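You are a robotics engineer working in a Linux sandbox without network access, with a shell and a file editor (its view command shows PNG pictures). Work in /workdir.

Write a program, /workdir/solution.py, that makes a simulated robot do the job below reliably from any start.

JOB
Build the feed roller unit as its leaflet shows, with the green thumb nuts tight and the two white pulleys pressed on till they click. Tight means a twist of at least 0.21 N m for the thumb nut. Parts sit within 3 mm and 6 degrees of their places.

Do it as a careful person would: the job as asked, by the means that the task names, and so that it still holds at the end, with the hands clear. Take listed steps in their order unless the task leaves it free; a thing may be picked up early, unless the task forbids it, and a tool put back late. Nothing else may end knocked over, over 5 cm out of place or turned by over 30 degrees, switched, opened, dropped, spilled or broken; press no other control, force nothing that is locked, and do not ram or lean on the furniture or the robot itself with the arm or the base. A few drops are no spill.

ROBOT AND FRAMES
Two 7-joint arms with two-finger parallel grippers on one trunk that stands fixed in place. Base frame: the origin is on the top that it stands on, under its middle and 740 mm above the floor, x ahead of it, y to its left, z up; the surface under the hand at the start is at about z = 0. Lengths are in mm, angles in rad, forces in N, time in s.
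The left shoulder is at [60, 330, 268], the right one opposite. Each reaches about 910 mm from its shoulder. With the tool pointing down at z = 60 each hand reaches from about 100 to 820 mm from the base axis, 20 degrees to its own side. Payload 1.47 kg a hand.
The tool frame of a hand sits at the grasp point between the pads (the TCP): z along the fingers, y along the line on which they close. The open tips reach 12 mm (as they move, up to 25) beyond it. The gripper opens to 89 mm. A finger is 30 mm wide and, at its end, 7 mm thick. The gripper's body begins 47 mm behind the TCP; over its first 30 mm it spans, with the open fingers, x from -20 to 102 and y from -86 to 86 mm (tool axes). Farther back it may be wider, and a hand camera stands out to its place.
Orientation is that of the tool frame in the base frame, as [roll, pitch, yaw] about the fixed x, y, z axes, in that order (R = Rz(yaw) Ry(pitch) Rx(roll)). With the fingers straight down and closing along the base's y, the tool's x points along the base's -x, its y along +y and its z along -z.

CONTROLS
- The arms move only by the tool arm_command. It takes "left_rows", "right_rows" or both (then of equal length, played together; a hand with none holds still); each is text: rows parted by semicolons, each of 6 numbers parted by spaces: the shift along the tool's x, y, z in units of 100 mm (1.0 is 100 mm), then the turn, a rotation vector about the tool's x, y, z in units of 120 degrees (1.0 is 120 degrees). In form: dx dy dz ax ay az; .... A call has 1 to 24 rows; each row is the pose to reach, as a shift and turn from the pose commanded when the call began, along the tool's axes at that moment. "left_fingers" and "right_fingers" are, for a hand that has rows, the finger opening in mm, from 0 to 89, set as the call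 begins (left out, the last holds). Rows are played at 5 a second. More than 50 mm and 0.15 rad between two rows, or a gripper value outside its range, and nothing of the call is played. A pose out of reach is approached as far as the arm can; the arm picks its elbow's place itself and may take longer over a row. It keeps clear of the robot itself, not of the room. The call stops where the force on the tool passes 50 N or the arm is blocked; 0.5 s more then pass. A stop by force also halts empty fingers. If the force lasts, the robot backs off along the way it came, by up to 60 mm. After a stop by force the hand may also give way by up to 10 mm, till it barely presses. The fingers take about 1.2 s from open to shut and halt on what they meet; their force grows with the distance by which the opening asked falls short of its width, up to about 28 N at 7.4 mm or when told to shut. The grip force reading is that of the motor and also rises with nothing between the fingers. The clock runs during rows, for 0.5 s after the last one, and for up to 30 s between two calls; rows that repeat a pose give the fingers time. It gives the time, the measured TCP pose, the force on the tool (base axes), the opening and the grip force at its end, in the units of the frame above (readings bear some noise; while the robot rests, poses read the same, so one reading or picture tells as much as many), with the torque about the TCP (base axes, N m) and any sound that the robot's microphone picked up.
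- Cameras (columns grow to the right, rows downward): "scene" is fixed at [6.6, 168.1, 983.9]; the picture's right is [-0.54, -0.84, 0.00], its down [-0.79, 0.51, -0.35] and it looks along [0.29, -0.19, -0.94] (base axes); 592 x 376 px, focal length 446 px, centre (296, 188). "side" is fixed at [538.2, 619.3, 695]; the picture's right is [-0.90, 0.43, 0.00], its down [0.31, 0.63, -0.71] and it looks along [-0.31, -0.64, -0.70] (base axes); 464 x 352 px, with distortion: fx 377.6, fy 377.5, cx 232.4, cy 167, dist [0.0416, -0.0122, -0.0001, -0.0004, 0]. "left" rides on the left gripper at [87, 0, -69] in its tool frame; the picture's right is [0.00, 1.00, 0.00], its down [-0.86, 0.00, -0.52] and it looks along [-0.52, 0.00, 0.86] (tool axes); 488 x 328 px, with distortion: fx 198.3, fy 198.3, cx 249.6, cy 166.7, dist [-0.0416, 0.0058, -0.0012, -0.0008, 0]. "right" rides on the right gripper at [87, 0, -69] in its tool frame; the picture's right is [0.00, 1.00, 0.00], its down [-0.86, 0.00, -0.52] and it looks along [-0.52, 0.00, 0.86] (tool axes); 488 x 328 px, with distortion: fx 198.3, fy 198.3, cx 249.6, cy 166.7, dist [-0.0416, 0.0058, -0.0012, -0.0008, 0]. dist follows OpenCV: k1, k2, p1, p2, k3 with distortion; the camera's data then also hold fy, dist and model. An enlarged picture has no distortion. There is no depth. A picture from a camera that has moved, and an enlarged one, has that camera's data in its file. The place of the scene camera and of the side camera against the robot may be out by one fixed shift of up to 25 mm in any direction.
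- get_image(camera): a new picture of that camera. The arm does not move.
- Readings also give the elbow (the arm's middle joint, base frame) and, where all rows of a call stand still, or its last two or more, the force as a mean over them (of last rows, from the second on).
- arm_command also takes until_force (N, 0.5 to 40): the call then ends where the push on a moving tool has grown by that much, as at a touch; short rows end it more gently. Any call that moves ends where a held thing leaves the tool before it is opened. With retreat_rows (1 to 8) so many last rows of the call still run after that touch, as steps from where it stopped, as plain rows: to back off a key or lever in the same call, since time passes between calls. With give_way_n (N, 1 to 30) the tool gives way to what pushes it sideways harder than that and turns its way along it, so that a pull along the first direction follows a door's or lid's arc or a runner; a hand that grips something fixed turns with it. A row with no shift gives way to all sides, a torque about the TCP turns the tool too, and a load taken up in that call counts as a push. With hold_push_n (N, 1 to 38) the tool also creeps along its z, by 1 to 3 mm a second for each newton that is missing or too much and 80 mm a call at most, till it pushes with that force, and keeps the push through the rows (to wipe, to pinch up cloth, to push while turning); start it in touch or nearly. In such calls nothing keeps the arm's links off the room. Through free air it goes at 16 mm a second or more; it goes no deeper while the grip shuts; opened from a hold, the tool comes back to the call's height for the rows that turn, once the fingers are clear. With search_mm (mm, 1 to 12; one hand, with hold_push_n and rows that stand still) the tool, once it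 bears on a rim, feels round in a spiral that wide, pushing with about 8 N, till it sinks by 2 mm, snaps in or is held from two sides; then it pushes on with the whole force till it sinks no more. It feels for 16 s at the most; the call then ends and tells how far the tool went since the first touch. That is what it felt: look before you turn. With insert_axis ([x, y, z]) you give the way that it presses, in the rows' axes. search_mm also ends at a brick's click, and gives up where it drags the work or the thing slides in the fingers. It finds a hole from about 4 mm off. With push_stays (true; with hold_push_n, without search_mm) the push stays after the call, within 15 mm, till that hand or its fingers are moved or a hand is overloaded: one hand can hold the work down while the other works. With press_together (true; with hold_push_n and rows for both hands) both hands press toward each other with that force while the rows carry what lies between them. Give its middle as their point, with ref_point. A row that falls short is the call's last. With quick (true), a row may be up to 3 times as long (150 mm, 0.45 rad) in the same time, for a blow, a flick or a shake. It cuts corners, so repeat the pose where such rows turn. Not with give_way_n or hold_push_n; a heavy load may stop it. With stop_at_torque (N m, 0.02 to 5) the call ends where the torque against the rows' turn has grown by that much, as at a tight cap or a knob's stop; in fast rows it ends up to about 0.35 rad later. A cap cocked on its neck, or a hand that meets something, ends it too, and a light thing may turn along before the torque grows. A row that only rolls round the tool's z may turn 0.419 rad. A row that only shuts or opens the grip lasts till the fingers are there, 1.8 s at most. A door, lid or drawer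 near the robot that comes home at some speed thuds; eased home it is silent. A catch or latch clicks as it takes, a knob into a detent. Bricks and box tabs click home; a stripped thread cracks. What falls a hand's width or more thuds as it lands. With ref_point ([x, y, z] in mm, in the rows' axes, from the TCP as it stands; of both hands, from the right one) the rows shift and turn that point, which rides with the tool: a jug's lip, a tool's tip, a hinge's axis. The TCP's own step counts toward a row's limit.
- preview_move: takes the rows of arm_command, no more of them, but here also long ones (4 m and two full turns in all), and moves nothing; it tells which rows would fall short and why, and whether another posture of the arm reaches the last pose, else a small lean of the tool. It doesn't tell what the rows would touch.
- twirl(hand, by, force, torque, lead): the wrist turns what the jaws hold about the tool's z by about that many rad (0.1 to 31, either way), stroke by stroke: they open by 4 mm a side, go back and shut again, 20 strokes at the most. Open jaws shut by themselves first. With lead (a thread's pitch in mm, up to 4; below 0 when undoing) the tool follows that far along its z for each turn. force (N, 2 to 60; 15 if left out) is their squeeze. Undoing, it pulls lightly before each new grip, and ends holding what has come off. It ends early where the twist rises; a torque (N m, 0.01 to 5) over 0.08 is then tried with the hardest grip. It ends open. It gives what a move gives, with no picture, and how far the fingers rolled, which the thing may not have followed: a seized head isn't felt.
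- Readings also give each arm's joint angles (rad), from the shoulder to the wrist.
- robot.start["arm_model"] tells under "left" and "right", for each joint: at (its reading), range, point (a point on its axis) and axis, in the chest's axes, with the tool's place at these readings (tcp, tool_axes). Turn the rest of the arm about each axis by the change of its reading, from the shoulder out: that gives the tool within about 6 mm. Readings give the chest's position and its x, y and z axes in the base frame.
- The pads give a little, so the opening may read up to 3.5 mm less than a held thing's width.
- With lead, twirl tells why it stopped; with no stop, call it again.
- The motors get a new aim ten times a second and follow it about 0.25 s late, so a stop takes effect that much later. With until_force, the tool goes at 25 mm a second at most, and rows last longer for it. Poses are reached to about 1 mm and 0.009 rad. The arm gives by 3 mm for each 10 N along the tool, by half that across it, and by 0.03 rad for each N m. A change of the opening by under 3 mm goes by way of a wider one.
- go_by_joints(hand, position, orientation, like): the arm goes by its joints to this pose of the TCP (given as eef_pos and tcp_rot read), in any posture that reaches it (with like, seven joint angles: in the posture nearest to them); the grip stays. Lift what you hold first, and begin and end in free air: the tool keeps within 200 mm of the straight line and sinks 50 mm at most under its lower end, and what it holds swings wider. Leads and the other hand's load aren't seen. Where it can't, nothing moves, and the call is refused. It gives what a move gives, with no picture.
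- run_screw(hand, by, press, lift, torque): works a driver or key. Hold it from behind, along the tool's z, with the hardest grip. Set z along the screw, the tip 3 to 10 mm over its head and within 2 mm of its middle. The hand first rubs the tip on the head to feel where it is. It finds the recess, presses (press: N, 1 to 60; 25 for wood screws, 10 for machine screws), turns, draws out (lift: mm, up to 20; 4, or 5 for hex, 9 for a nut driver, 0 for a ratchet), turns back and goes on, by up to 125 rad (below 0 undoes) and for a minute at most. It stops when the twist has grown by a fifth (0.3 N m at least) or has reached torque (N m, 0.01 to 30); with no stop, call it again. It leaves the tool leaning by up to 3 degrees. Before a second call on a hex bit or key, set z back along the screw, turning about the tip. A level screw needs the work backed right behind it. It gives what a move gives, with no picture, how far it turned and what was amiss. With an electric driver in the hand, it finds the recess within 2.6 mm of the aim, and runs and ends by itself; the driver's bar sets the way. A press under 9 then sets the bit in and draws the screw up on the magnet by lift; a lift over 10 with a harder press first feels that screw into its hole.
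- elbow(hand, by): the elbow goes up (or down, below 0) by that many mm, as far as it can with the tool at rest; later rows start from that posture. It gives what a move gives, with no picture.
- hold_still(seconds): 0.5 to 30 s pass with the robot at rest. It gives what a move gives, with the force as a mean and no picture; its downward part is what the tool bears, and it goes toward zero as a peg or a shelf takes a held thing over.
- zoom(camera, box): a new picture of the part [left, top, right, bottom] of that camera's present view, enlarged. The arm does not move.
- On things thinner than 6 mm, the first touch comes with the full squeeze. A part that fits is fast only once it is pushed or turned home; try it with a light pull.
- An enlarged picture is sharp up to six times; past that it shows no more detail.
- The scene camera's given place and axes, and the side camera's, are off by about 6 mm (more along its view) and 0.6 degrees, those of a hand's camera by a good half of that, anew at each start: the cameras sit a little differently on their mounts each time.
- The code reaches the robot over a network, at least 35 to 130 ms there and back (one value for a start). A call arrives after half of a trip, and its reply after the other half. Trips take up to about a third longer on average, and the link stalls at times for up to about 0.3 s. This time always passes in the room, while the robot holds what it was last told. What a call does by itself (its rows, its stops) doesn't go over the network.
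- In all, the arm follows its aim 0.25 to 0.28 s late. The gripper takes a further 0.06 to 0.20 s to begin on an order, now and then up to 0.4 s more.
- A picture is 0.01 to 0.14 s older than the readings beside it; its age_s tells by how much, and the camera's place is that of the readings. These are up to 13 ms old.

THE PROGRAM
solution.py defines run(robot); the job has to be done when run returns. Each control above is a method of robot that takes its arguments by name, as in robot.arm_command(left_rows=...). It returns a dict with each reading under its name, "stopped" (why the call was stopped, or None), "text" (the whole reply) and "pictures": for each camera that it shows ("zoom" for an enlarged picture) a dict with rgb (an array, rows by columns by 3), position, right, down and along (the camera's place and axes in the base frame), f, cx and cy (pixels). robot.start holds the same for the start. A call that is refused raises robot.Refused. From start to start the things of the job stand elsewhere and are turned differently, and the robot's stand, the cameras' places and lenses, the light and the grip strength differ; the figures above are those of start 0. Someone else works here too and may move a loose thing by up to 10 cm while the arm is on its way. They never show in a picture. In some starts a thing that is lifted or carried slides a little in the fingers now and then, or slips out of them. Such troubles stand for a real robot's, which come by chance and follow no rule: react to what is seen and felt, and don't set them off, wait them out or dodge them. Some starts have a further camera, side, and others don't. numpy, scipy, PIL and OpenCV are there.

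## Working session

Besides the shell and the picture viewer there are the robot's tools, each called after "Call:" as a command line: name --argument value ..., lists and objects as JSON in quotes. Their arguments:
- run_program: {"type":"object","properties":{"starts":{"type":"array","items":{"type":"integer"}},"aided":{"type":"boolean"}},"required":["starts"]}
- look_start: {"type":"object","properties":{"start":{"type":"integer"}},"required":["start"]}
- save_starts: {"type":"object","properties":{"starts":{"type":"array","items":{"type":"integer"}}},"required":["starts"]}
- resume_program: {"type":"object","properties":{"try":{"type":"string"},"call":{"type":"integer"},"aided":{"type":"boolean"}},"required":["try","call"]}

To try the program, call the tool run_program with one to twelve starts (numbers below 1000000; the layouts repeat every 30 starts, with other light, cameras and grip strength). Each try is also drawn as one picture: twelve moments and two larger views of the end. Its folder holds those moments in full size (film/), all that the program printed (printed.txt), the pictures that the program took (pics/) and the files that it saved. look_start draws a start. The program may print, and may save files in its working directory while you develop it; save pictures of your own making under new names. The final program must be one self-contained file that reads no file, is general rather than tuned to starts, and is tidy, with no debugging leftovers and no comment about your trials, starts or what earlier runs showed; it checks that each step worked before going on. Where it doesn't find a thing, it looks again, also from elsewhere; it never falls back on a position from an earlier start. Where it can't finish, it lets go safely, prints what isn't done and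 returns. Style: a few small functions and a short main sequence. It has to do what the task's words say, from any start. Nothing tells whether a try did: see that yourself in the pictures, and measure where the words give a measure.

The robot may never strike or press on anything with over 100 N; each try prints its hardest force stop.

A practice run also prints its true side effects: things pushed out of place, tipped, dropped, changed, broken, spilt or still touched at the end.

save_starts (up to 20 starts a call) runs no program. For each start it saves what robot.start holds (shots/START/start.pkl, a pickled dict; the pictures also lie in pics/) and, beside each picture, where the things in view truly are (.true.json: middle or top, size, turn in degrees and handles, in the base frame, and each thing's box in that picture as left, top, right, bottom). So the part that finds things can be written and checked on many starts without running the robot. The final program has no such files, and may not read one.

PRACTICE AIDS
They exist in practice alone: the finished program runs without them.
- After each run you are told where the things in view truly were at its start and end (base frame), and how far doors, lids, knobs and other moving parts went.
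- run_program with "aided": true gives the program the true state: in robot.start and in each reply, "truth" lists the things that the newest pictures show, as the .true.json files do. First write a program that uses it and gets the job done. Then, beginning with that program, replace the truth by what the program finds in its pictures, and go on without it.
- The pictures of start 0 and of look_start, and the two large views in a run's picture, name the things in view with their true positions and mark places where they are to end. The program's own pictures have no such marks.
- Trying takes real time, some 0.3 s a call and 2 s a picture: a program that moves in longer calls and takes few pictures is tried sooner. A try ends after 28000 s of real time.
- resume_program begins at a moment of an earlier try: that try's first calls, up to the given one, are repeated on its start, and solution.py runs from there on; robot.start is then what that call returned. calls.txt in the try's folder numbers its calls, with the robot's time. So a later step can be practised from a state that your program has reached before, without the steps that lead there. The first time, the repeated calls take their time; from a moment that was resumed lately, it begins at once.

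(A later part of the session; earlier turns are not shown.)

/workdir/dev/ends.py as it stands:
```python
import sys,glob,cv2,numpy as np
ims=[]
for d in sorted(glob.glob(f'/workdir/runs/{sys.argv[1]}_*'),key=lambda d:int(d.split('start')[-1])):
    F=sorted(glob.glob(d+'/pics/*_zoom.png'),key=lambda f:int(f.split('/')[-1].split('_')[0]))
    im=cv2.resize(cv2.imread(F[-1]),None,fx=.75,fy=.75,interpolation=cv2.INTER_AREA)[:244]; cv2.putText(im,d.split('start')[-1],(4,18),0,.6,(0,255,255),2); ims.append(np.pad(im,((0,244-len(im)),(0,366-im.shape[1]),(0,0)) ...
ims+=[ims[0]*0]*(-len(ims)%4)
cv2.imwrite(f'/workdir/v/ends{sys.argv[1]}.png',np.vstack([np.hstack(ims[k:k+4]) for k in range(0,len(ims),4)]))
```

Call:
run_program --starts '[122,127,130,131,134,136,137,139,143,145,146,149]'

```text
start 122: the program ran to its end; ended at 1602 s after 788 calls; force stops 0; side effects: none; picture: runs/039_start122/film.png
truly, at the start (base frame, mm): bronze bush middle [106.0, 6.0, 9.0], turned 62.0 degrees; roller shaft middle [382.0, -48.0, 75.0], turned 90.0 degrees; feed roller middle [402.0, -153.0, 11.0], turned -179.0 degrees; feed roller middle [342.0, -102.0, 11.0], turned -171.0 degrees; short sleeve middle [74.0, -92.0, 15.0], turned 143.0 degrees; long pillar middle [382.0, 64.0, 52.0], turned 90.0 degrees; bronze bush middle [248.0, 162.0, 9.0], turned 4.0 degrees; bronze bush middle [103.0, -154.0, 9.0], turned 131.0 degrees; roller shaft middle [382.0, -332.0, 75.0], turned 90.0 degrees; feed roller middle [424.0, -418.0, 11.0], turned -109.0 degrees; feed roller middle [423.0, -270.0, 11.0], turned -107.0 degrees; short sleeve middle [152.0, -526.0, 15.0], turned -137.0 degrees; long pillar middle [382.0, -444.0, 52.0], turned 90.0 degrees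; bronze bush middle [86.0, -221.0, 9.0], turned 134.0 degrees; top plate middle [358.0, -210.0, 5.0], turned -92.0 degrees; thumb nut middle [352.0, 15.0, 16.0], turned 124.0 degrees
truly, at the end (base frame, mm): bronze bush middle [261.0, -173.0, 16.0], turned 19.0 degrees; roller shaft middle [262.0, -173.0, 73.0], turned 84.0 degrees; feed roller middle [262.0, -207.0, 36.0], turned 149.0 degrees; feed roller middle [262.0, -207.0, 88.0], turned 74.0 degrees; short sleeve middle [262.0, -173.0, 62.0], turned -92.0 degrees; long pillar middle [262.0, -124.0, 60.0], turned -36.0 degrees; bronze bush middle [262.0, -207.0, 16.0], turned -1.0 degrees; bronze bush middle [262.0, -173.0, 114.0], turned -177.0 degrees; roller shaft middle [262.0, -207.0, 73.0], turned -120.0 degrees; feed roller middle [261.0, -173.0, 36.0], turned -70.0 degrees; feed roller middle [262.0, -173.0, 88.0], turned 18.0 degrees; short sleeve middle [262.0, -206.0, 62.0], turned 74.0 degrees; long pillar middle [261.0, -256.0, 60.0], turned 0.0 degrees; bronze bush middle [262.0, -207.0, 114.0], turned 97.0 degrees; top plate middle [262.0, -190.0, 109.0], turned -90.0 degrees; thumb nut middle [261.0, -124.0, 122.0], turned -13.0 degrees
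the short sleeve is not in the fingers

start 127: the program ran to its end; ended at 1631 s after 789 calls; force stops 0; side effects: none; picture: runs/039_start127/film.png
truly, at the start (base frame, mm): bronze bush middle [237.0, 37.0, 9.0], turned 82.0 degrees; roller shaft middle [382.0, -148.0, 75.0], turned 90.0 degrees; feed roller middle [96.0, -147.0, 11.0], turned -45.0 degrees; feed roller middle [335.0, -242.0, 11.0], turned -49.0 degrees; short sleeve middle [445.0, -100.0, 15.0], turned 56.0 degrees; long pillar middle [382.0, -36.0, 52.0], turned 90.0 degrees; bronze bush middle [118.0, 54.0, 9.0], turned -178.0 degrees; bronze bush middle [423.0, -361.0, 9.0], turned -1.0 degrees; roller shaft middle [315.0, -427.0, 75.0], turned 92.0 degrees; feed roller middle [271.0, -545.0, 19.0], turned -26.0 degrees; short sleeve middle [333.0, -485.0, 23.0], turned -76.0 degrees; long pillar middle [319.0, -539.0, 52.0], turned 92.0 degrees; bronze bush middle [250.0, -495.0, 17.0], turned -179.0 degrees; top plate middle [382.0, -290.0, 5.0], turned -90.0 degrees; thumb nut middle [175.0, -218.0, 8.0], turned -130.0 degrees; toothed pulley middle [130.0, -37.0, 7.0], turned 136.0 degrees
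truly, at the end (base frame, mm): bronze bush middle [261.0, -307.0, 16.0], turned -118.0 degrees; roller shaft middle [262.0, -273.0, 73.0], turned 137.0 degrees; feed roller middle [262.0, -273.0, 88.0], turned 45.0 degrees; feed roller middle [261.0, -307.0, 36.0], turned -131.0 degrees; short sleeve middle [261.0, -307.0, 62.0], turned -136.0 degrees; long pillar middle [261.0, -224.0, 60.0], turned 37.0 degrees; bronze bush middle [262.0, -307.0, 114.0], turned 46.0 degrees; bronze bush middle [262.0, -273.0, 114.0], turned -139.0 degrees; roller shaft middle [262.0, -307.0, 73.0], turned -149.0 degrees; feed roller middle [261.0, -307.0, 88.0], turned 28.0 degrees; feed roller middle [262.0, -273.0, 36.0], turned -136.0 degrees; short sleeve middle [262.0, -273.0, 62.0], turned -72.0 degrees; long pillar middle [261.0, -356.0, 60.0], turned -94.0 degrees; top plate middle [262.0, -290.0, 109.0], turned -90.0 degrees; thumb nut middle [262.0, -356.0, 122.0], turned 29.0 degrees; toothed pulley middle [262.0, -273.0, 131.0], turned -112.0 degrees

start 130: the program ran to its end; ended at 1575 s after 803 calls; force stops 0; side effects: none; picture: runs/039_start130/film.png
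truly, at the start (base frame, mm): bronze bush middle [452.0, 167.0, 9.0], turned -1.0 degrees; roller shaft middle [382.0, 252.0, 75.0], turned 90.0 degrees; feed roller middle [532.0, 359.0, 11.0], turned 114.0 degrees; feed roller middle [40.0, 215.0, 11.0], turned -8.0 degrees; short sleeve middle [204.0, 324.0, 23.0], turned -18.0 degrees; long pillar middle [382.0, 364.0, 52.0], turned 90.0 degrees; bronze bush middle [444.0, 282.0, 9.0], turned 3.0 degrees; bronze bush middle [331.0, 13.0, 9.0], turned 145.0 degrees; roller shaft middle [382.0, -32.0, 75.0], turned 90.0 degrees; feed roller middle [188.0, -144.0, 19.0], turned -88.0 degrees; feed roller middle [189.0, 23.0, 11.0], turned -95.0 degrees; short sleeve middle [302.0, -133.0, 23.0], turned 54.0 degrees; long pillar middle [382.0, -144.0, 52.0], turned 90.0 degrees; bronze bush middle [114.0, -61.0, 9.0], turned -21.0 degrees; top plate middle [364.0, 127.0, 5.0], turned -85.0 degrees; thumb nut middle [143.0, 420.0, 8.0], turned -47.0 degrees
truly, at the end (base frame, mm): bronze bush middle [262.0, 127.0, 114.0], turned -92.0 degrees; roller shaft middle [262.0, 127.0, 73.0], turned -64.0 degrees; feed roller middle [262.0, 127.0, 88.0], turned 73.0 degrees; feed roller middle [262.0, 93.0, 88.0], turned -25.0 degrees; short sleeve middle [261.0, 93.0, 62.0], turned -24.0 degrees; long pillar middle [262.0, 44.0, 60.0], turned 20.0 degrees; bronze bush middle [261.0, 93.0, 16.0], turned -169.0 degrees; bronze bush middle [262.0, 93.0, 114.0], turned -135.0 degrees; roller shaft middle [261.0, 93.0, 73.0], turned 29.0 degrees; feed roller middle [262.0, 127.0, 36.0], turned 114.0 degrees; feed roller middle [261.0, 93.0, 36.0], turned -13.0 degrees; short sleeve middle [262.0, 127.0, 62.0], turned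 0.0 degrees; long pillar middle [261.0, 176.0, 60.0], turned 107.0 degrees; top plate middle [262.0, 110.0, 109.0], turned -90.0 degrees; thumb nut middle [262.0, 44.0, 122.0], turned 0.0 degrees; toothed pulley middle [261.0, 93.0, 131.0], turned 131.0 degrees

start 131: the program ran to its end; ended at 1671 s after 812 calls; force stops 0; side effects: none; picture: runs/039_start131/film.png
truly, at the start (base frame, mm): bronze bush middle [301.0, 378.0, 17.0], turned 103.0 degrees; roller shaft middle [381.0, 252.0, 75.0], turned 90.0 degrees; feed roller middle [150.0, 368.0, 11.0], turned -65.0 degrees; feed roller middle [406.0, 126.0, 11.0], turned -88.0 degrees; short sleeve middle [435.0, 215.0, 15.0], turned -177.0 degrees; long pillar middle [381.0, 364.0, 52.0], turned 90.0 degrees; bronze bush middle [443.0, 305.0, 9.0], turned -96.0 degrees; bronze bush middle [338.0, -177.0, 17.0], turned -45.0 degrees; roller shaft middle [405.0, -49.0, 75.0], turned 86.0 degrees; feed roller middle [107.0, 247.0, 11.0], turned 15.0 degrees; feed roller middle [150.0, 58.0, 11.0], turned -96.0 degrees; short sleeve middle [312.0, -99.0, 23.0], turned -90.0 degrees; long pillar middle [398.0, -161.0, 52.0], turned 86.0 degrees; bronze bush middle [127.0, 131.0, 9.0], turned -163.0 degrees; top plate middle [355.0, 111.0, 5.0], turned -90.0 degrees; thumb nut middle [229.0, 453.0, 8.0], turned -163.0 degrees
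truly, at the end (base frame, mm): bronze bush middle [261.0, 94.0, 16.0], turned 60.0 degrees; roller shaft middle [261.0, 94.0, 73.0], turned 80.0 degrees; feed roller middle [261.0, 128.0, 88.0], turned 165.0 degrees; feed roller middle [261.0, 94.0, 36.0], turned 120.0 degrees; short sleeve middle [262.0, 94.0, 62.0], turned 13.0 degrees; long pillar middle [261.0, 45.0, 60.0], turned 23.0 degrees; bronze bush middle [262.0, 94.0, 114.0], turned 174.0 degrees; bronze bush middle [261.0, 127.0, 16.0], turned -91.0 degrees; roller shaft middle [261.0, 128.0, 73.0], turned 45.0 degrees; feed roller middle [261.0, 94.0, 88.0], turned -27.0 degrees; feed roller middle [261.0, 127.0, 36.0], turned -91.0 degrees; short sleeve middle [261.0, 128.0, 62.0], turned 120.0 degrees; long pillar middle [261.0, 176.0, 60.0], turned -42.0 degrees; bronze bush middle [261.0, 128.0, 114.0], turned 139.0 degrees; top plate middle [261.0, 111.0, 109.0], turned -90.0 degrees; thumb nut middle [261.0, 177.0, 122.0], turned 97.0 degrees

start 134: the program ran to its end; ended at 1482 s after 705 calls; force stops 0; side effects: none; picture: runs/039_start134/film.png
truly, at the start (base frame, mm): bronze bush middle [2.0, 171.0, 9.0], turned 81.0 degrees; roller shaft middle [360.0, 45.0, 75.0], turned 89.0 degrees; feed roller middle [462.0, 174.0, 11.0], turned -118.0 degrees; feed roller middle [302.0, 200.0, 11.0], turned 56.0 degrees; short sleeve middle [83.0, 132.0, 15.0], turned 172.0 degrees; long pillar middle [363.0, 157.0, 52.0], turned 89.0 degrees; bronze bush middle [160.0, -31.0, 9.0], turned 138.0 degrees; bronze bush middle [430.0, -61.0, 9.0], turned -99.0 degrees; roller shaft middle [382.0, -232.0, 75.0], turned 90.0 degrees; feed roller middle [463.0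, -350.0, 11.0], turned 107.0 degrees; feed roller middle [240.0, -249.0, 19.0], turned 14.0 degrees; short sleeve middle [107.0, 46.0, 15.0], turned -151.0 degrees; long pillar middle [382.0, -344.0, 52.0], turned 90.0 degrees; bronze bush middle [263.0, -387.0, 9.0], turned 50.0 degrees; top plate middle [371.0, -89.0, 5.0], turned -90.0 degrees; thumb nut middle [441.0, -194.0, 8.0], turned -1.0 degrees
truly, at the end (base frame, mm): bronze bush middle [262.0, -73.0, 114.0], turned -35.0 degrees; roller shaft middle [261.0, -73.0, 73.0], turned -48.0 degrees; feed roller middle [261.0, -73.0, 36.0], turned -158.0 degrees; feed roller middle [261.0, -107.0, 36.0], turned 45.0 degrees; short sleeve middle [262.0, -107.0, 62.0], turned -135.0 degrees; long pillar middle [262.0, -156.0, 60.0], turned 88.0 degrees; bronze bush middle [261.0, -73.0, 16.0], turned 154.0 degrees; bronze bush middle [261.0, -107.0, 16.0], turned 171.0 degrees; roller shaft middle [261.0, -107.0, 73.0], turned -30.0 degrees; feed roller middle [261.0, -73.0, 88.0], turned -164.0 degrees; feed roller middle [262.0, -107.0, 88.0], turned 93.0 degrees; short sleeve middle [261.0, -73.0, 62.0], turned 109.0 degrees; long pillar middle [262.0, -24.0, 60.0], turned -108.0 degrees; bronze bush middle [262.0, -107.0, 114.0], turned -142.0 degrees; top plate middle [261.0, -90.0, 109.0], turned -90.0 degrees; thumb nut middle [261.0, -24.0, 122.0], turned 42.0 degrees
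the left arm cannot get over the feed roller

start 136: the program ran to its end; ended at 2482 s after 1289 calls; force stops 0; side effects: none; picture: runs/039_start136/film.png
truly, at the start (base frame, mm): bronze bush middle [421.0, 367.0, 9.0], turned 116.0 degrees; roller shaft middle [392.0, 544.0, 75.0], turned 90.0 degrees; feed roller middle [289.0, 763.0, 11.0], turned -116.0 degrees; feed roller middle [127.0, 487.0, 11.0], turned 176.0 degrees; short sleeve middle [268.0, 651.0, 23.0], turned 7.0 degrees; long pillar middle [392.0, 656.0, 52.0], turned 90.0 degrees; bronze bush middle [154.0, 639.0, 9.0], turned 35.0 degrees; bronze bush middle [284.0, 168.0, 17.0], turned 164.0 degrees; roller shaft middle [381.0, 268.0, 75.0], turned 90.0 degrees; feed roller middle [59.0, 431.0, 11.0], turned -69.0 degrees; feed roller middle [30.0, 217.0, 11.0], turned 57.0 degrees; short sleeve middle [459.0, 531.0, 15.0], turned 15.0 degrees; long pillar middle [381.0, 156.0, 52.0], turned 90.0 degrees; bronze bush middle [449.0, 225.0, 9.0], turned -122.0 degrees; top plate middle [381.0, 410.0, 5.0], turned -90.0 degrees; thumb nut middle [108.0, 698.0, 8.0], turned 49.0 degrees
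truly, at the end (base frame, mm): bronze bush middle [261.0, 427.0, 114.0], turned 149.0 degrees; roller shaft middle [261.0, 427.0, 73.0], turned 37.0 degrees; feed roller middle [261.0, 427.0, 36.0], turned -12.0 degrees; feed roller middle [261.0, 393.0, 36.0], turned 13.0 degrees; short sleeve middle [261.0, 427.0, 62.0], turned -77.0 degrees; long pillar middle [261.0, 344.0, 60.0], turned -120.0 degrees; bronze bush middle [261.0, 393.0, 16.0], turned -54.0 degrees; bronze bush middle [261.0, 427.0, 16.0], turned -143.0 degrees; roller shaft middle [261.0, 393.0, 73.0], turned -131.0 degrees; feed roller middle [261.0, 394.0, 88.0], turned -92.0 degrees; feed roller middle [261.0, 427.0, 88.0], turned -97.0 degrees; short sleeve middle [261.0, 393.0, 62.0], turned 133.0 degrees; long pillar middle [261.0, 476.0, 60.0], turned 49.0 degrees; bronze bush middle [261.0, 393.0, 114.0], turned -136.0 degrees; top plate middle [261.0, 410.0, 109.0], turned -90.0 degrees; thumb nut middle [261.0, 476.0, 122.0], turned 8.0 degrees
the long pillar slipped out of the fingers

start 137: the program ran to its end; ended at 1877 s after 920 calls; force stops 0; side effects: none; picture: runs/039_start137/film.png
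truly, at the start (base frame, mm): bronze bush middle [53.0, 639.0, 9.0], turned 100.0 degrees; roller shaft middle [381.0, 552.0, 75.0], turned 90.0 degrees; feed roller middle [179.0, 746.0, 11.0], turned 151.0 degrees; feed roller middle [117.0, 581.0, 11.0], turned -161.0 degrees; short sleeve middle [430.0, 421.0, 15.0], turned -37.0 degrees; long pillar middle [381.0, 664.0, 52.0], turned 90.0 degrees; bronze bush middle [112.0, 525.0, 9.0], turned 29.0 degrees; bronze bush middle [212.0, 115.0, 9.0], turned 5.0 degrees; roller shaft middle [361.0, 280.0, 75.0], turned 91.0 degrees; feed roller middle [335.0, 341.0, 11.0], turned -111.0 degrees; feed roller middle [403.0, 106.0, 11.0], turned 91.0 degrees; short sleeve middle [71.0, 433.0, 15.0], turned -79.0 degrees; long pillar middle [364.0, 168.0, 52.0], turned 91.0 degrees; bronze bush middle [439.0, 344.0, 9.0], turned -26.0 degrees; top plate middle [381.0, 410.0, 5.0], turned -90.0 degrees; thumb nut middle [177.0, 419.0, 8.0], turned -55.0 degrees
truly, at the end (base frame, mm): bronze bush middle [261.0, 427.0, 16.0], turned -179.0 degrees; roller shaft middle [261.0, 393.0, 73.0], turned 127.0 degrees; feed roller middle [261.0, 427.0, 36.0], turned 157.0 degrees; feed roller middle [262.0, 427.0, 88.0], turned -144.0 degrees; short sleeve middle [261.0, 427.0, 62.0], turned -45.0 degrees; long pillar middle [261.0, 344.0, 60.0], turned 84.0 degrees; bronze bush middle [261.0, 393.0, 114.0], turned -87.0 degrees; bronze bush middle [261.0, 393.0, 16.0], turned -1.0 degrees; roller shaft middle [261.0, 427.0, 73.0], turned -144.0 degrees; feed roller middle [261.0, 393.0, 88.0], turned 160.0 degrees; feed roller middle [261.0, 393.0, 36.0], turned 43.0 degrees; short sleeve middle [261.0, 393.0, 62.0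], turned -124.0 degrees; long pillar middle [261.0, 476.0, 60.0], turned -107.0 degrees; bronze bush middle [262.0, 427.0, 114.0], turned 150.0 degrees; top plate middle [261.0, 410.0, 109.0], turned -90.0 degrees; thumb nut middle [261.0, 344.0, 122.0], turned 69.0 degrees
the top plate slipped out of the fingers
the top plate is not on the unit
the thumb nut slipped out of the fingers
the thumb nut slipped out of the fingers

start 139: the program ran to its end; ended at 2004 s after 1043 calls; force stops 0; side effects: none; picture: runs/039_start139/film.png
truly, at the start (base frame, mm): bronze bush middle [141.0, -258.0, 9.0], turned 163.0 degrees; roller shaft middle [391.0, -29.0, 75.0], turned 95.0 degrees; feed roller middle [432.0, -117.0, 11.0], turned -21.0 degrees; feed roller middle [102.0, 40.0, 11.0], turned 130.0 degrees; short sleeve middle [291.0, 86.0, 23.0], turned -10.0 degrees; long pillar middle [382.0, 82.0, 52.0], turned 95.0 degrees; bronze bush middle [137.0, -204.0, 9.0], turned -22.0 degrees; roller shaft middle [395.0, -344.0, 75.0], turned 98.0 degrees; feed roller middle [410.0, -398.0, 19.0], turned -26.0 degrees; feed roller middle [81.0, -483.0, 11.0], turned -162.0 degrees; short sleeve middle [334.0, -160.0, 15.0], turned 4.0 degrees; long pillar middle [412.0, -455.0, 52.0], turned 98.0 degrees; bronze bush middle [433.0, -226.0, 9.0], turned 180.0 degrees; top plate middle [382.0, -190.0, 5.0], turned -90.0 degrees; thumb nut middle [133.0, -78.0, 8.0], turned 105.0 degrees; toothed pulley middle [381.0, 34.0, 15.0], turned -116.0 degrees
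truly, at the end (base frame, mm): bronze bush middle [261.0, -207.0, 16.0], turned -107.0 degrees; roller shaft middle [262.0, -173.0, 73.0], turned 22.0 degrees; feed roller middle [262.0, -173.0, 88.0], turned 56.0 degrees; feed roller middle [261.0, -207.0, 36.0], turned 27.0 degrees; short sleeve middle [262.0, -173.0, 62.0], turned -67.0 degrees; long pillar middle [261.0, -124.0, 60.0], turned 65.0 degrees; bronze bush middle [262.0, -207.0, 114.0], turned -25.0 degrees; bronze bush middle [262.0, -173.0, 114.0], turned 115.0 degrees; roller shaft middle [262.0, -207.0, 73.0], turned -135.0 degrees; feed roller middle [262.0, -173.0, 36.0], turned -15.0 degrees; feed roller middle [261.0, -207.0, 88.0], turned 177.0 degrees; short sleeve middle [261.0, -207.0, 62.0], turned -63.0 degrees; long pillar middle [261.0, -256.0, 60.0], turned -73.0 degrees; bronze bush middle [261.0, -173.0, 16.0], turned -30.0 degrees; top plate middle [261.0, -190.0, 109.0], turned -90.0 degrees; thumb nut middle [261.0, -256.0, 122.0], turned -164.0 degrees
the feed roller slipped out of the fingers
the feed roller is not on the unit
the long pillar slipped out of the fingers
the bronze bush slipped out of the fingers
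the bronze bush slipped out of the fingers
the bronze bush is not on the unit

start 143: the program ran to its end; ended at 1620 s after 833 calls; force stops 0; side effects: none; picture: runs/039_start143/film.png
truly, at the start (base frame, mm): bronze bush middle [435.0, 525.0, 9.0], turned -91.0 degrees; roller shaft middle [382.0, 552.0, 75.0], turned 90.0 degrees; feed roller middle [344.0, 473.0, 11.0], turned -124.0 degrees; feed roller middle [261.0, 676.0, 19.0], turned -10.0 degrees; short sleeve middle [8.0, 492.0, 15.0], turned 165.0 degrees; long pillar middle [382.0, 664.0, 52.0], turned 90.0 degrees; bronze bush middle [64.0, 542.0, 9.0], turned -3.0 degrees; bronze bush middle [167.0, 468.0, 9.0], turned -26.0 degrees; roller shaft middle [382.0, 268.0, 75.0], turned 90.0 degrees; feed roller middle [-6.0, 226.0, 11.0], turned -74.0 degrees; feed roller middle [425.0, 249.0, 11.0], turned -175.0 degrees; short sleeve middle [92.0, 448.0, 15.0], turned 47.0 degrees; long pillar middle [382.0, 156.0, 52.0], turned 90.0 degrees; bronze bush middle [518.0, 151.0, 9.0], turned -93.0 degrees; top plate middle [415.0, 385.0, 5.0], turned -84.0 degrees; thumb nut middle [345.0, 406.0, 8.0], turned 150.0 degrees
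truly, at the end (base frame, mm): bronze bush middle [261.0, 393.0, 16.0], turned 0.0 degrees; roller shaft middle [261.0, 393.0, 73.0], turned 72.0 degrees; feed roller middle [261.0, 393.0, 36.0], turned 144.0 degrees; feed roller middle [261.0, 427.0, 36.0], turned 74.0 degrees; short sleeve middle [261.0, 427.0, 62.0], turned 148.0 degrees; long pillar middle [260.0, 476.0, 60.0], turned 73.0 degrees; bronze bush middle [261.0, 428.0, 114.0], turned 3.0 degrees; bronze bush middle [262.0, 393.0, 114.0], turned -95.0 degrees; roller shaft middle [261.0, 427.0, 73.0], turned 65.0 degrees; feed roller middle [261.0, 393.0, 88.0], turned 4.0 degrees; feed roller middle [261.0, 427.0, 88.0], turned -45.0 degrees; short sleeve middle [261.0, 393.0, 62.0], turned -66.0 degrees; long pillar middle [262.0, 344.0, 60.0], turned 47.0 degrees; bronze bush middle [261.0, 427.0, 16.0], turned 131.0 degrees; top plate middle [261.0, 411.0, 109.0], turned -89.0 degrees; thumb nut middle [260.0, 476.0, 122.0], turned -179.0 degrees

start 145: the program ran to its end; ended at 1627 s after 817 calls; force stops 0; side effects: none; picture: runs/039_start145/film.png
truly, at the start (base frame, mm): bronze bush middle [99.0, 238.0, 9.0], turned 83.0 degrees; roller shaft middle [367.0, 307.0, 75.0], turned 93.0 degrees; feed roller middle [237.0, 440.0, 17.0], turned -66.0 degrees; feed roller middle [182.0, 221.0, 11.0], turned 72.0 degrees; short sleeve middle [333.0, 97.0, 15.0], turned 174.0 degrees; long pillar middle [362.0, 419.0, 52.0], turned 93.0 degrees; bronze bush middle [175.0, 131.0, 9.0], turned 153.0 degrees; bronze bush middle [316.0, -91.0, 17.0], turned -111.0 degrees; roller shaft middle [382.0, -32.0, 75.0], turned 90.0 degrees; feed roller middle [133.0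, 38.0, 11.0], turned 148.0 degrees; feed roller middle [145.0, -187.0, 11.0], turned -40.0 degrees; short sleeve middle [383.0, -111.0, 23.0], turned 174.0 degrees; long pillar middle [382.0, -144.0, 52.0], turned 90.0 degrees; bronze bush middle [71.0, -75.0, 9.0], turned -155.0 degrees; top plate middle [412.0, 112.0, 5.0], turned -111.0 degrees; thumb nut middle [335.0, 148.0, 8.0], turned -8.0 degrees
truly, at the end (base frame, mm): bronze bush middle [261.0, 94.0, 114.0], turned -78.0 degrees; roller shaft middle [261.0, 94.0, 73.0], turned -2.0 degrees; feed roller middle [261.0, 94.0, 88.0], turned 100.0 degrees; feed roller middle [261.0, 128.0, 88.0], turned -6.0 degrees; short sleeve middle [261.0, 94.0, 62.0], turned 120.0 degrees; long pillar middle [261.0, 44.0, 60.0], turned 2.0 degrees; bronze bush middle [261.0, 128.0, 114.0], turned 86.0 degrees; bronze bush middle [261.0, 128.0, 16.0], turned -154.0 degrees; roller shaft middle [261.0, 128.0, 73.0], turned 24.0 degrees; feed roller middle [261.0, 128.0, 36.0], turned -116.0 degrees; feed roller middle [261.0, 94.0, 36.0], turned 164.0 degrees; short sleeve middle [261.0, 128.0, 62.0], turned -15.0 degrees; long pillar middle [261.0, 176.0, 60.0], turned 37.0 degrees; bronze bush middle [261.0, 94.0, 16.0], turned 164.0 degrees; top plate middle [261.0, 111.0, 109.0], turned 90.0 degrees; thumb nut middle [260.0, 45.0, 122.0], turned -108.0 degrees
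the short sleeve is not in the fingers

start 146: the program ran to its end; ended at 1740 s after 893 calls; force stops 0; side effects: none; picture: runs/039_start146/film.png
truly, at the start (base frame, mm): bronze bush middle [499.0, 210.0, 9.0], turned 160.0 degrees; roller shaft middle [331.0, 102.0, 75.0], turned 90.0 degrees; feed roller middle [116.0, -26.0, 11.0], turned -39.0 degrees; feed roller middle [-13.0, 151.0, 11.0], turned 16.0 degrees; short sleeve middle [306.0, 278.0, 15.0], turned -142.0 degrees; long pillar middle [331.0, 214.0, 52.0], turned 90.0 degrees; bronze bush middle [195.0, 306.0, 9.0], turned 104.0 degrees; bronze bush middle [392.0, -97.0, 9.0], turned -106.0 degrees; roller shaft middle [332.0, -182.0, 75.0], turned 90.0 degrees; feed roller middle [277.0, -261.0, 19.0], turned 137.0 degrees; feed roller middle [183.0, -322.0, 16.0], turned 54.0 degrees; short sleeve middle [4.0, -232.0, 15.0], turned 26.0 degrees; long pillar middle [332.0, -294.0, 52.0], turned 90.0 degrees; bronze bush middle [458.0, -351.0, 9.0], turned 35.0 degrees; top plate middle [332.0, -40.0, 5.0], turned -90.0 degrees; thumb nut middle [287.0, 39.0, 8.0], turned -24.0 degrees
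truly, at the end (base frame, mm): bronze bush middle [212.0, -23.0, 114.0], turned -178.0 degrees; roller shaft middle [212.0, -57.0, 73.0], turned 13.0 degrees; feed roller middle [212.0, -56.0, 36.0], turned -77.0 degrees; feed roller middle [212.0, -23.0, 88.0], turned -62.0 degrees; short sleeve middle [212.0, -23.0, 62.0], turned 30.0 degrees; long pillar middle [212.0, -106.0, 60.0], turned 180.0 degrees; bronze bush middle [212.0, -57.0, 114.0], turned -159.0 degrees; bronze bush middle [212.0, -57.0, 16.0], turned -17.0 degrees; roller shaft middle [212.0, -23.0, 73.0], turned -24.0 degrees; feed roller middle [212.0, -23.0, 36.0], turned 66.0 degrees; feed roller middle [212.0, -56.0, 88.0], turned -151.0 degrees; short sleeve middle [212.0, -56.0, 62.0], turned -157.0 degrees; long pillar middle [212.0, 26.0, 60.0], turned 156.0 degrees; bronze bush middle [212.0, -23.0, 16.0], turned -101.0 degrees; top plate middle [212.0, -40.0, 109.0], turned -90.0 degrees; thumb nut middle [212.0, 26.0, 122.0], turned 64.0 degrees

start 149: the program ran to its end; ended at 1528 s after 741 calls; force stops 0; side effects: none; picture: runs/039_start149/film.png
truly, at the start (base frame, mm): bronze bush middle [69.0, 138.0, 9.0], turned 4.0 degrees; roller shaft middle [374.0, 244.0, 75.0], turned 90.0 degrees; feed roller middle [261.0, 310.0, 19.0], turned 162.0 degrees; feed roller middle [168.0, 449.0, 11.0], turned -175.0 degrees; short sleeve middle [190.0, 130.0, 15.0], turned -51.0 degrees; long pillar middle [374.0, 356.0, 52.0], turned 90.0 degrees; bronze bush middle [260.0, 373.0, 17.0], turned -50.0 degrees; bronze bush middle [301.0, -109.0, 17.0], turned 138.0 degrees; roller shaft middle [374.0, -55.0, 75.0], turned 79.0 degrees; feed roller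 middle [197.0, -23.0, 19.0], turned -15.0 degrees; feed roller middle [427.0, 144.0, 11.0], turned -7.0 degrees; short sleeve middle [49.0, 93.0, 15.0], turned 7.0 degrees; long pillar middle [353.0, -165.0, 52.0], turned 79.0 degrees; bronze bush middle [438.0, -138.0, 9.0], turned 6.0 degrees; top plate middle [345.0, 125.0, 5.0], turned -90.0 degrees; thumb nut middle [423.0, 421.0, 8.0], turned -12.0 degrees
truly, at the end (base frame, mm): bronze bush middle [262.0, 127.0, 114.0], turned -44.0 degrees; roller shaft middle [261.0, 93.0, 73.0], turned -38.0 degrees; feed roller middle [261.0, 127.0, 88.0], turned -97.0 degrees; feed roller middle [261.0, 93.0, 88.0], turned 4.0 degrees; short sleeve middle [261.0, 93.0, 62.0], turned -137.0 degrees; long pillar middle [262.0, 45.0, 60.0], turned -22.0 degrees; bronze bush middle [262.0, 93.0, 114.0], turned -131.0 degrees; bronze bush middle [261.0, 128.0, 16.0], turned -177.0 degrees; roller shaft middle [261.0, 128.0, 73.0], turned 24.0 degrees; feed roller middle [262.0, 128.0, 36.0], turned -15.0 degrees; feed roller middle [261.0, 93.0, 36.0], turned -86.0 degrees; short sleeve middle [261.0, 128.0, 62.0], turned 38.0 degrees; long pillar middle [261.0, 176.0, 60.0], turned 38.0 degrees; bronze bush middle [261.0, 93.0, 16.0], turned 60.0 degrees; top plate middle [261.0, 110.0, 109.0], turned -90.0 degrees; thumb nut middle [262.0, 44.0, 122.0], turned -141.0 degrees
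```

```bash
cd /workdir; python3 dev/ends.py 039; grep -l "Given up" runs/039_*/printed.txt; cat runs/039_*/printed.txt | sort | uniq -c; cmp solution.py runs/039_start122/solution.py && cmp solution.py dev/final_039.py && echo "solution.py is the tested file"; grep -n "#" solution.py | grep -v "# ---" | cut -c1-150
```

```text
      1 the bronze bush is not on the unit
      2 the bronze bush slipped out of the fingers
      1 the feed roller is not on the unit
      1 the feed roller slipped out of the fingers
      1 the left arm cannot get over the feed roller
      2 the long pillar slipped out of the fingers
      2 the short sleeve is not in the fingers
      2 the thumb nut slipped out of the fingers
      1 the top plate is not on the unit
      1 the top plate slipped out of the fingers
solution.py is the tested file
266:# The leaflet's steps: the part, its places along the base plate, the height of its middle
267:# over the base plate's top when it is home, and the height at which its foot first engages.
277:# What the robot reports when a part has come fast.
280:# Lowest and highest tint against the bench (log red/green, log green/blue), and log brightness against the surround.
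865:# Leaflets slope up along the far side of the bench, and may do so beyond the ends of the survey too.
971:HOLDERS = {SHAFT: 12, PILLAR: 4}  # the radius of the socket or peg that a standing long part leaves behind
1336:# A part is stood up by stages: the tilt at which it is put down, and the pitches of the grips that get it there.
1490:        if abs(grip.pitch) > 110:  # only a corner of each pad gets to the part, so they go on till they touch
```

View /workdir/v/ends039.png

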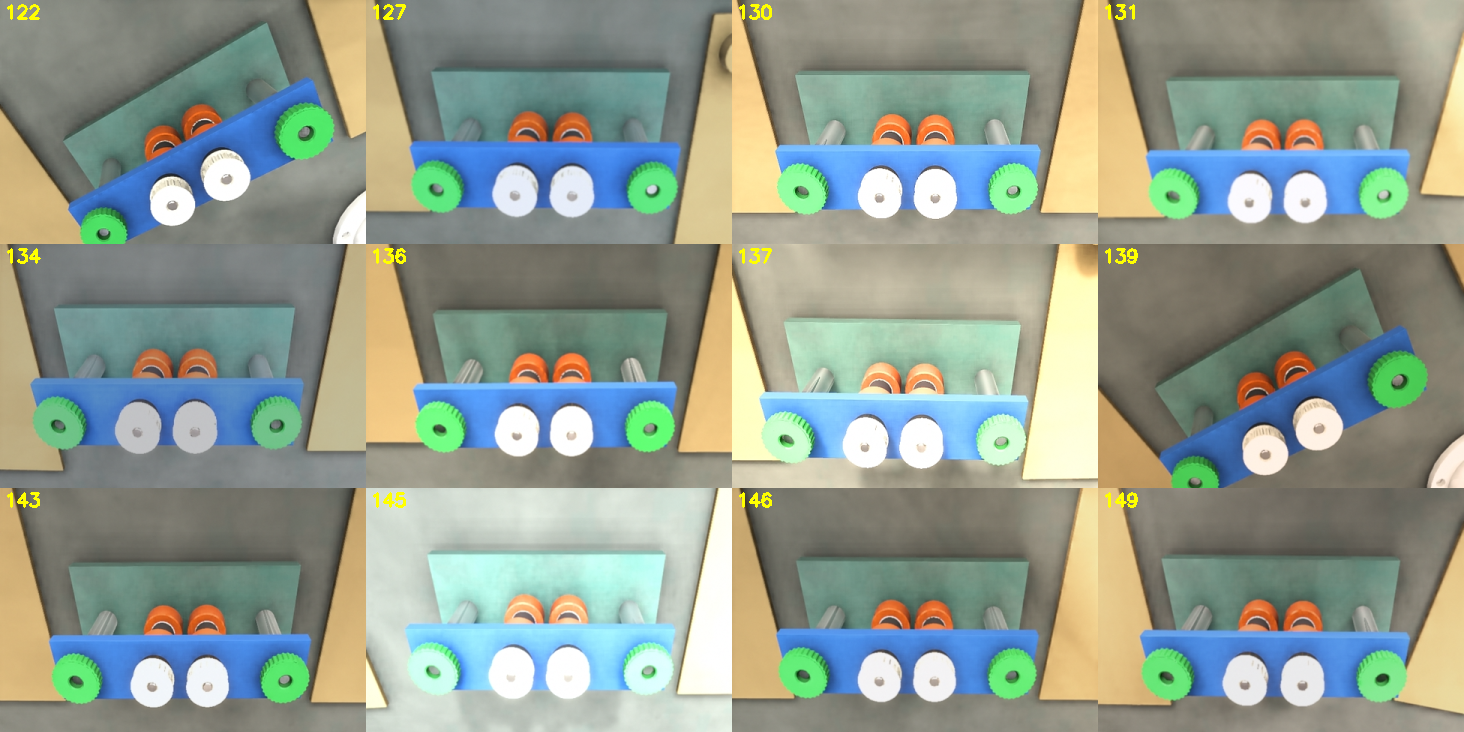

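```bash
cd /workdir && cmp solution.py dev/final_039.py && echo same && python3 -m py_compile solution.py && echo compiles && wc -l solution.py && grep -nE "open\(|imwrite|\.save\(|pickle|truth" solution.py; ls -d */ | head -30
```

```text
same
compiles
1743 solution.py
556:def in_the_open(view, pixel, solids, floor=PAD.length / 2):
566:             if in_the_open(view, pixel, solids, floor)]
586:        if in_the_open(view, ends.mean(0), solids):
__pycache__/
dev/
pics/
runs/
shots/
src/
start0/
v/
```

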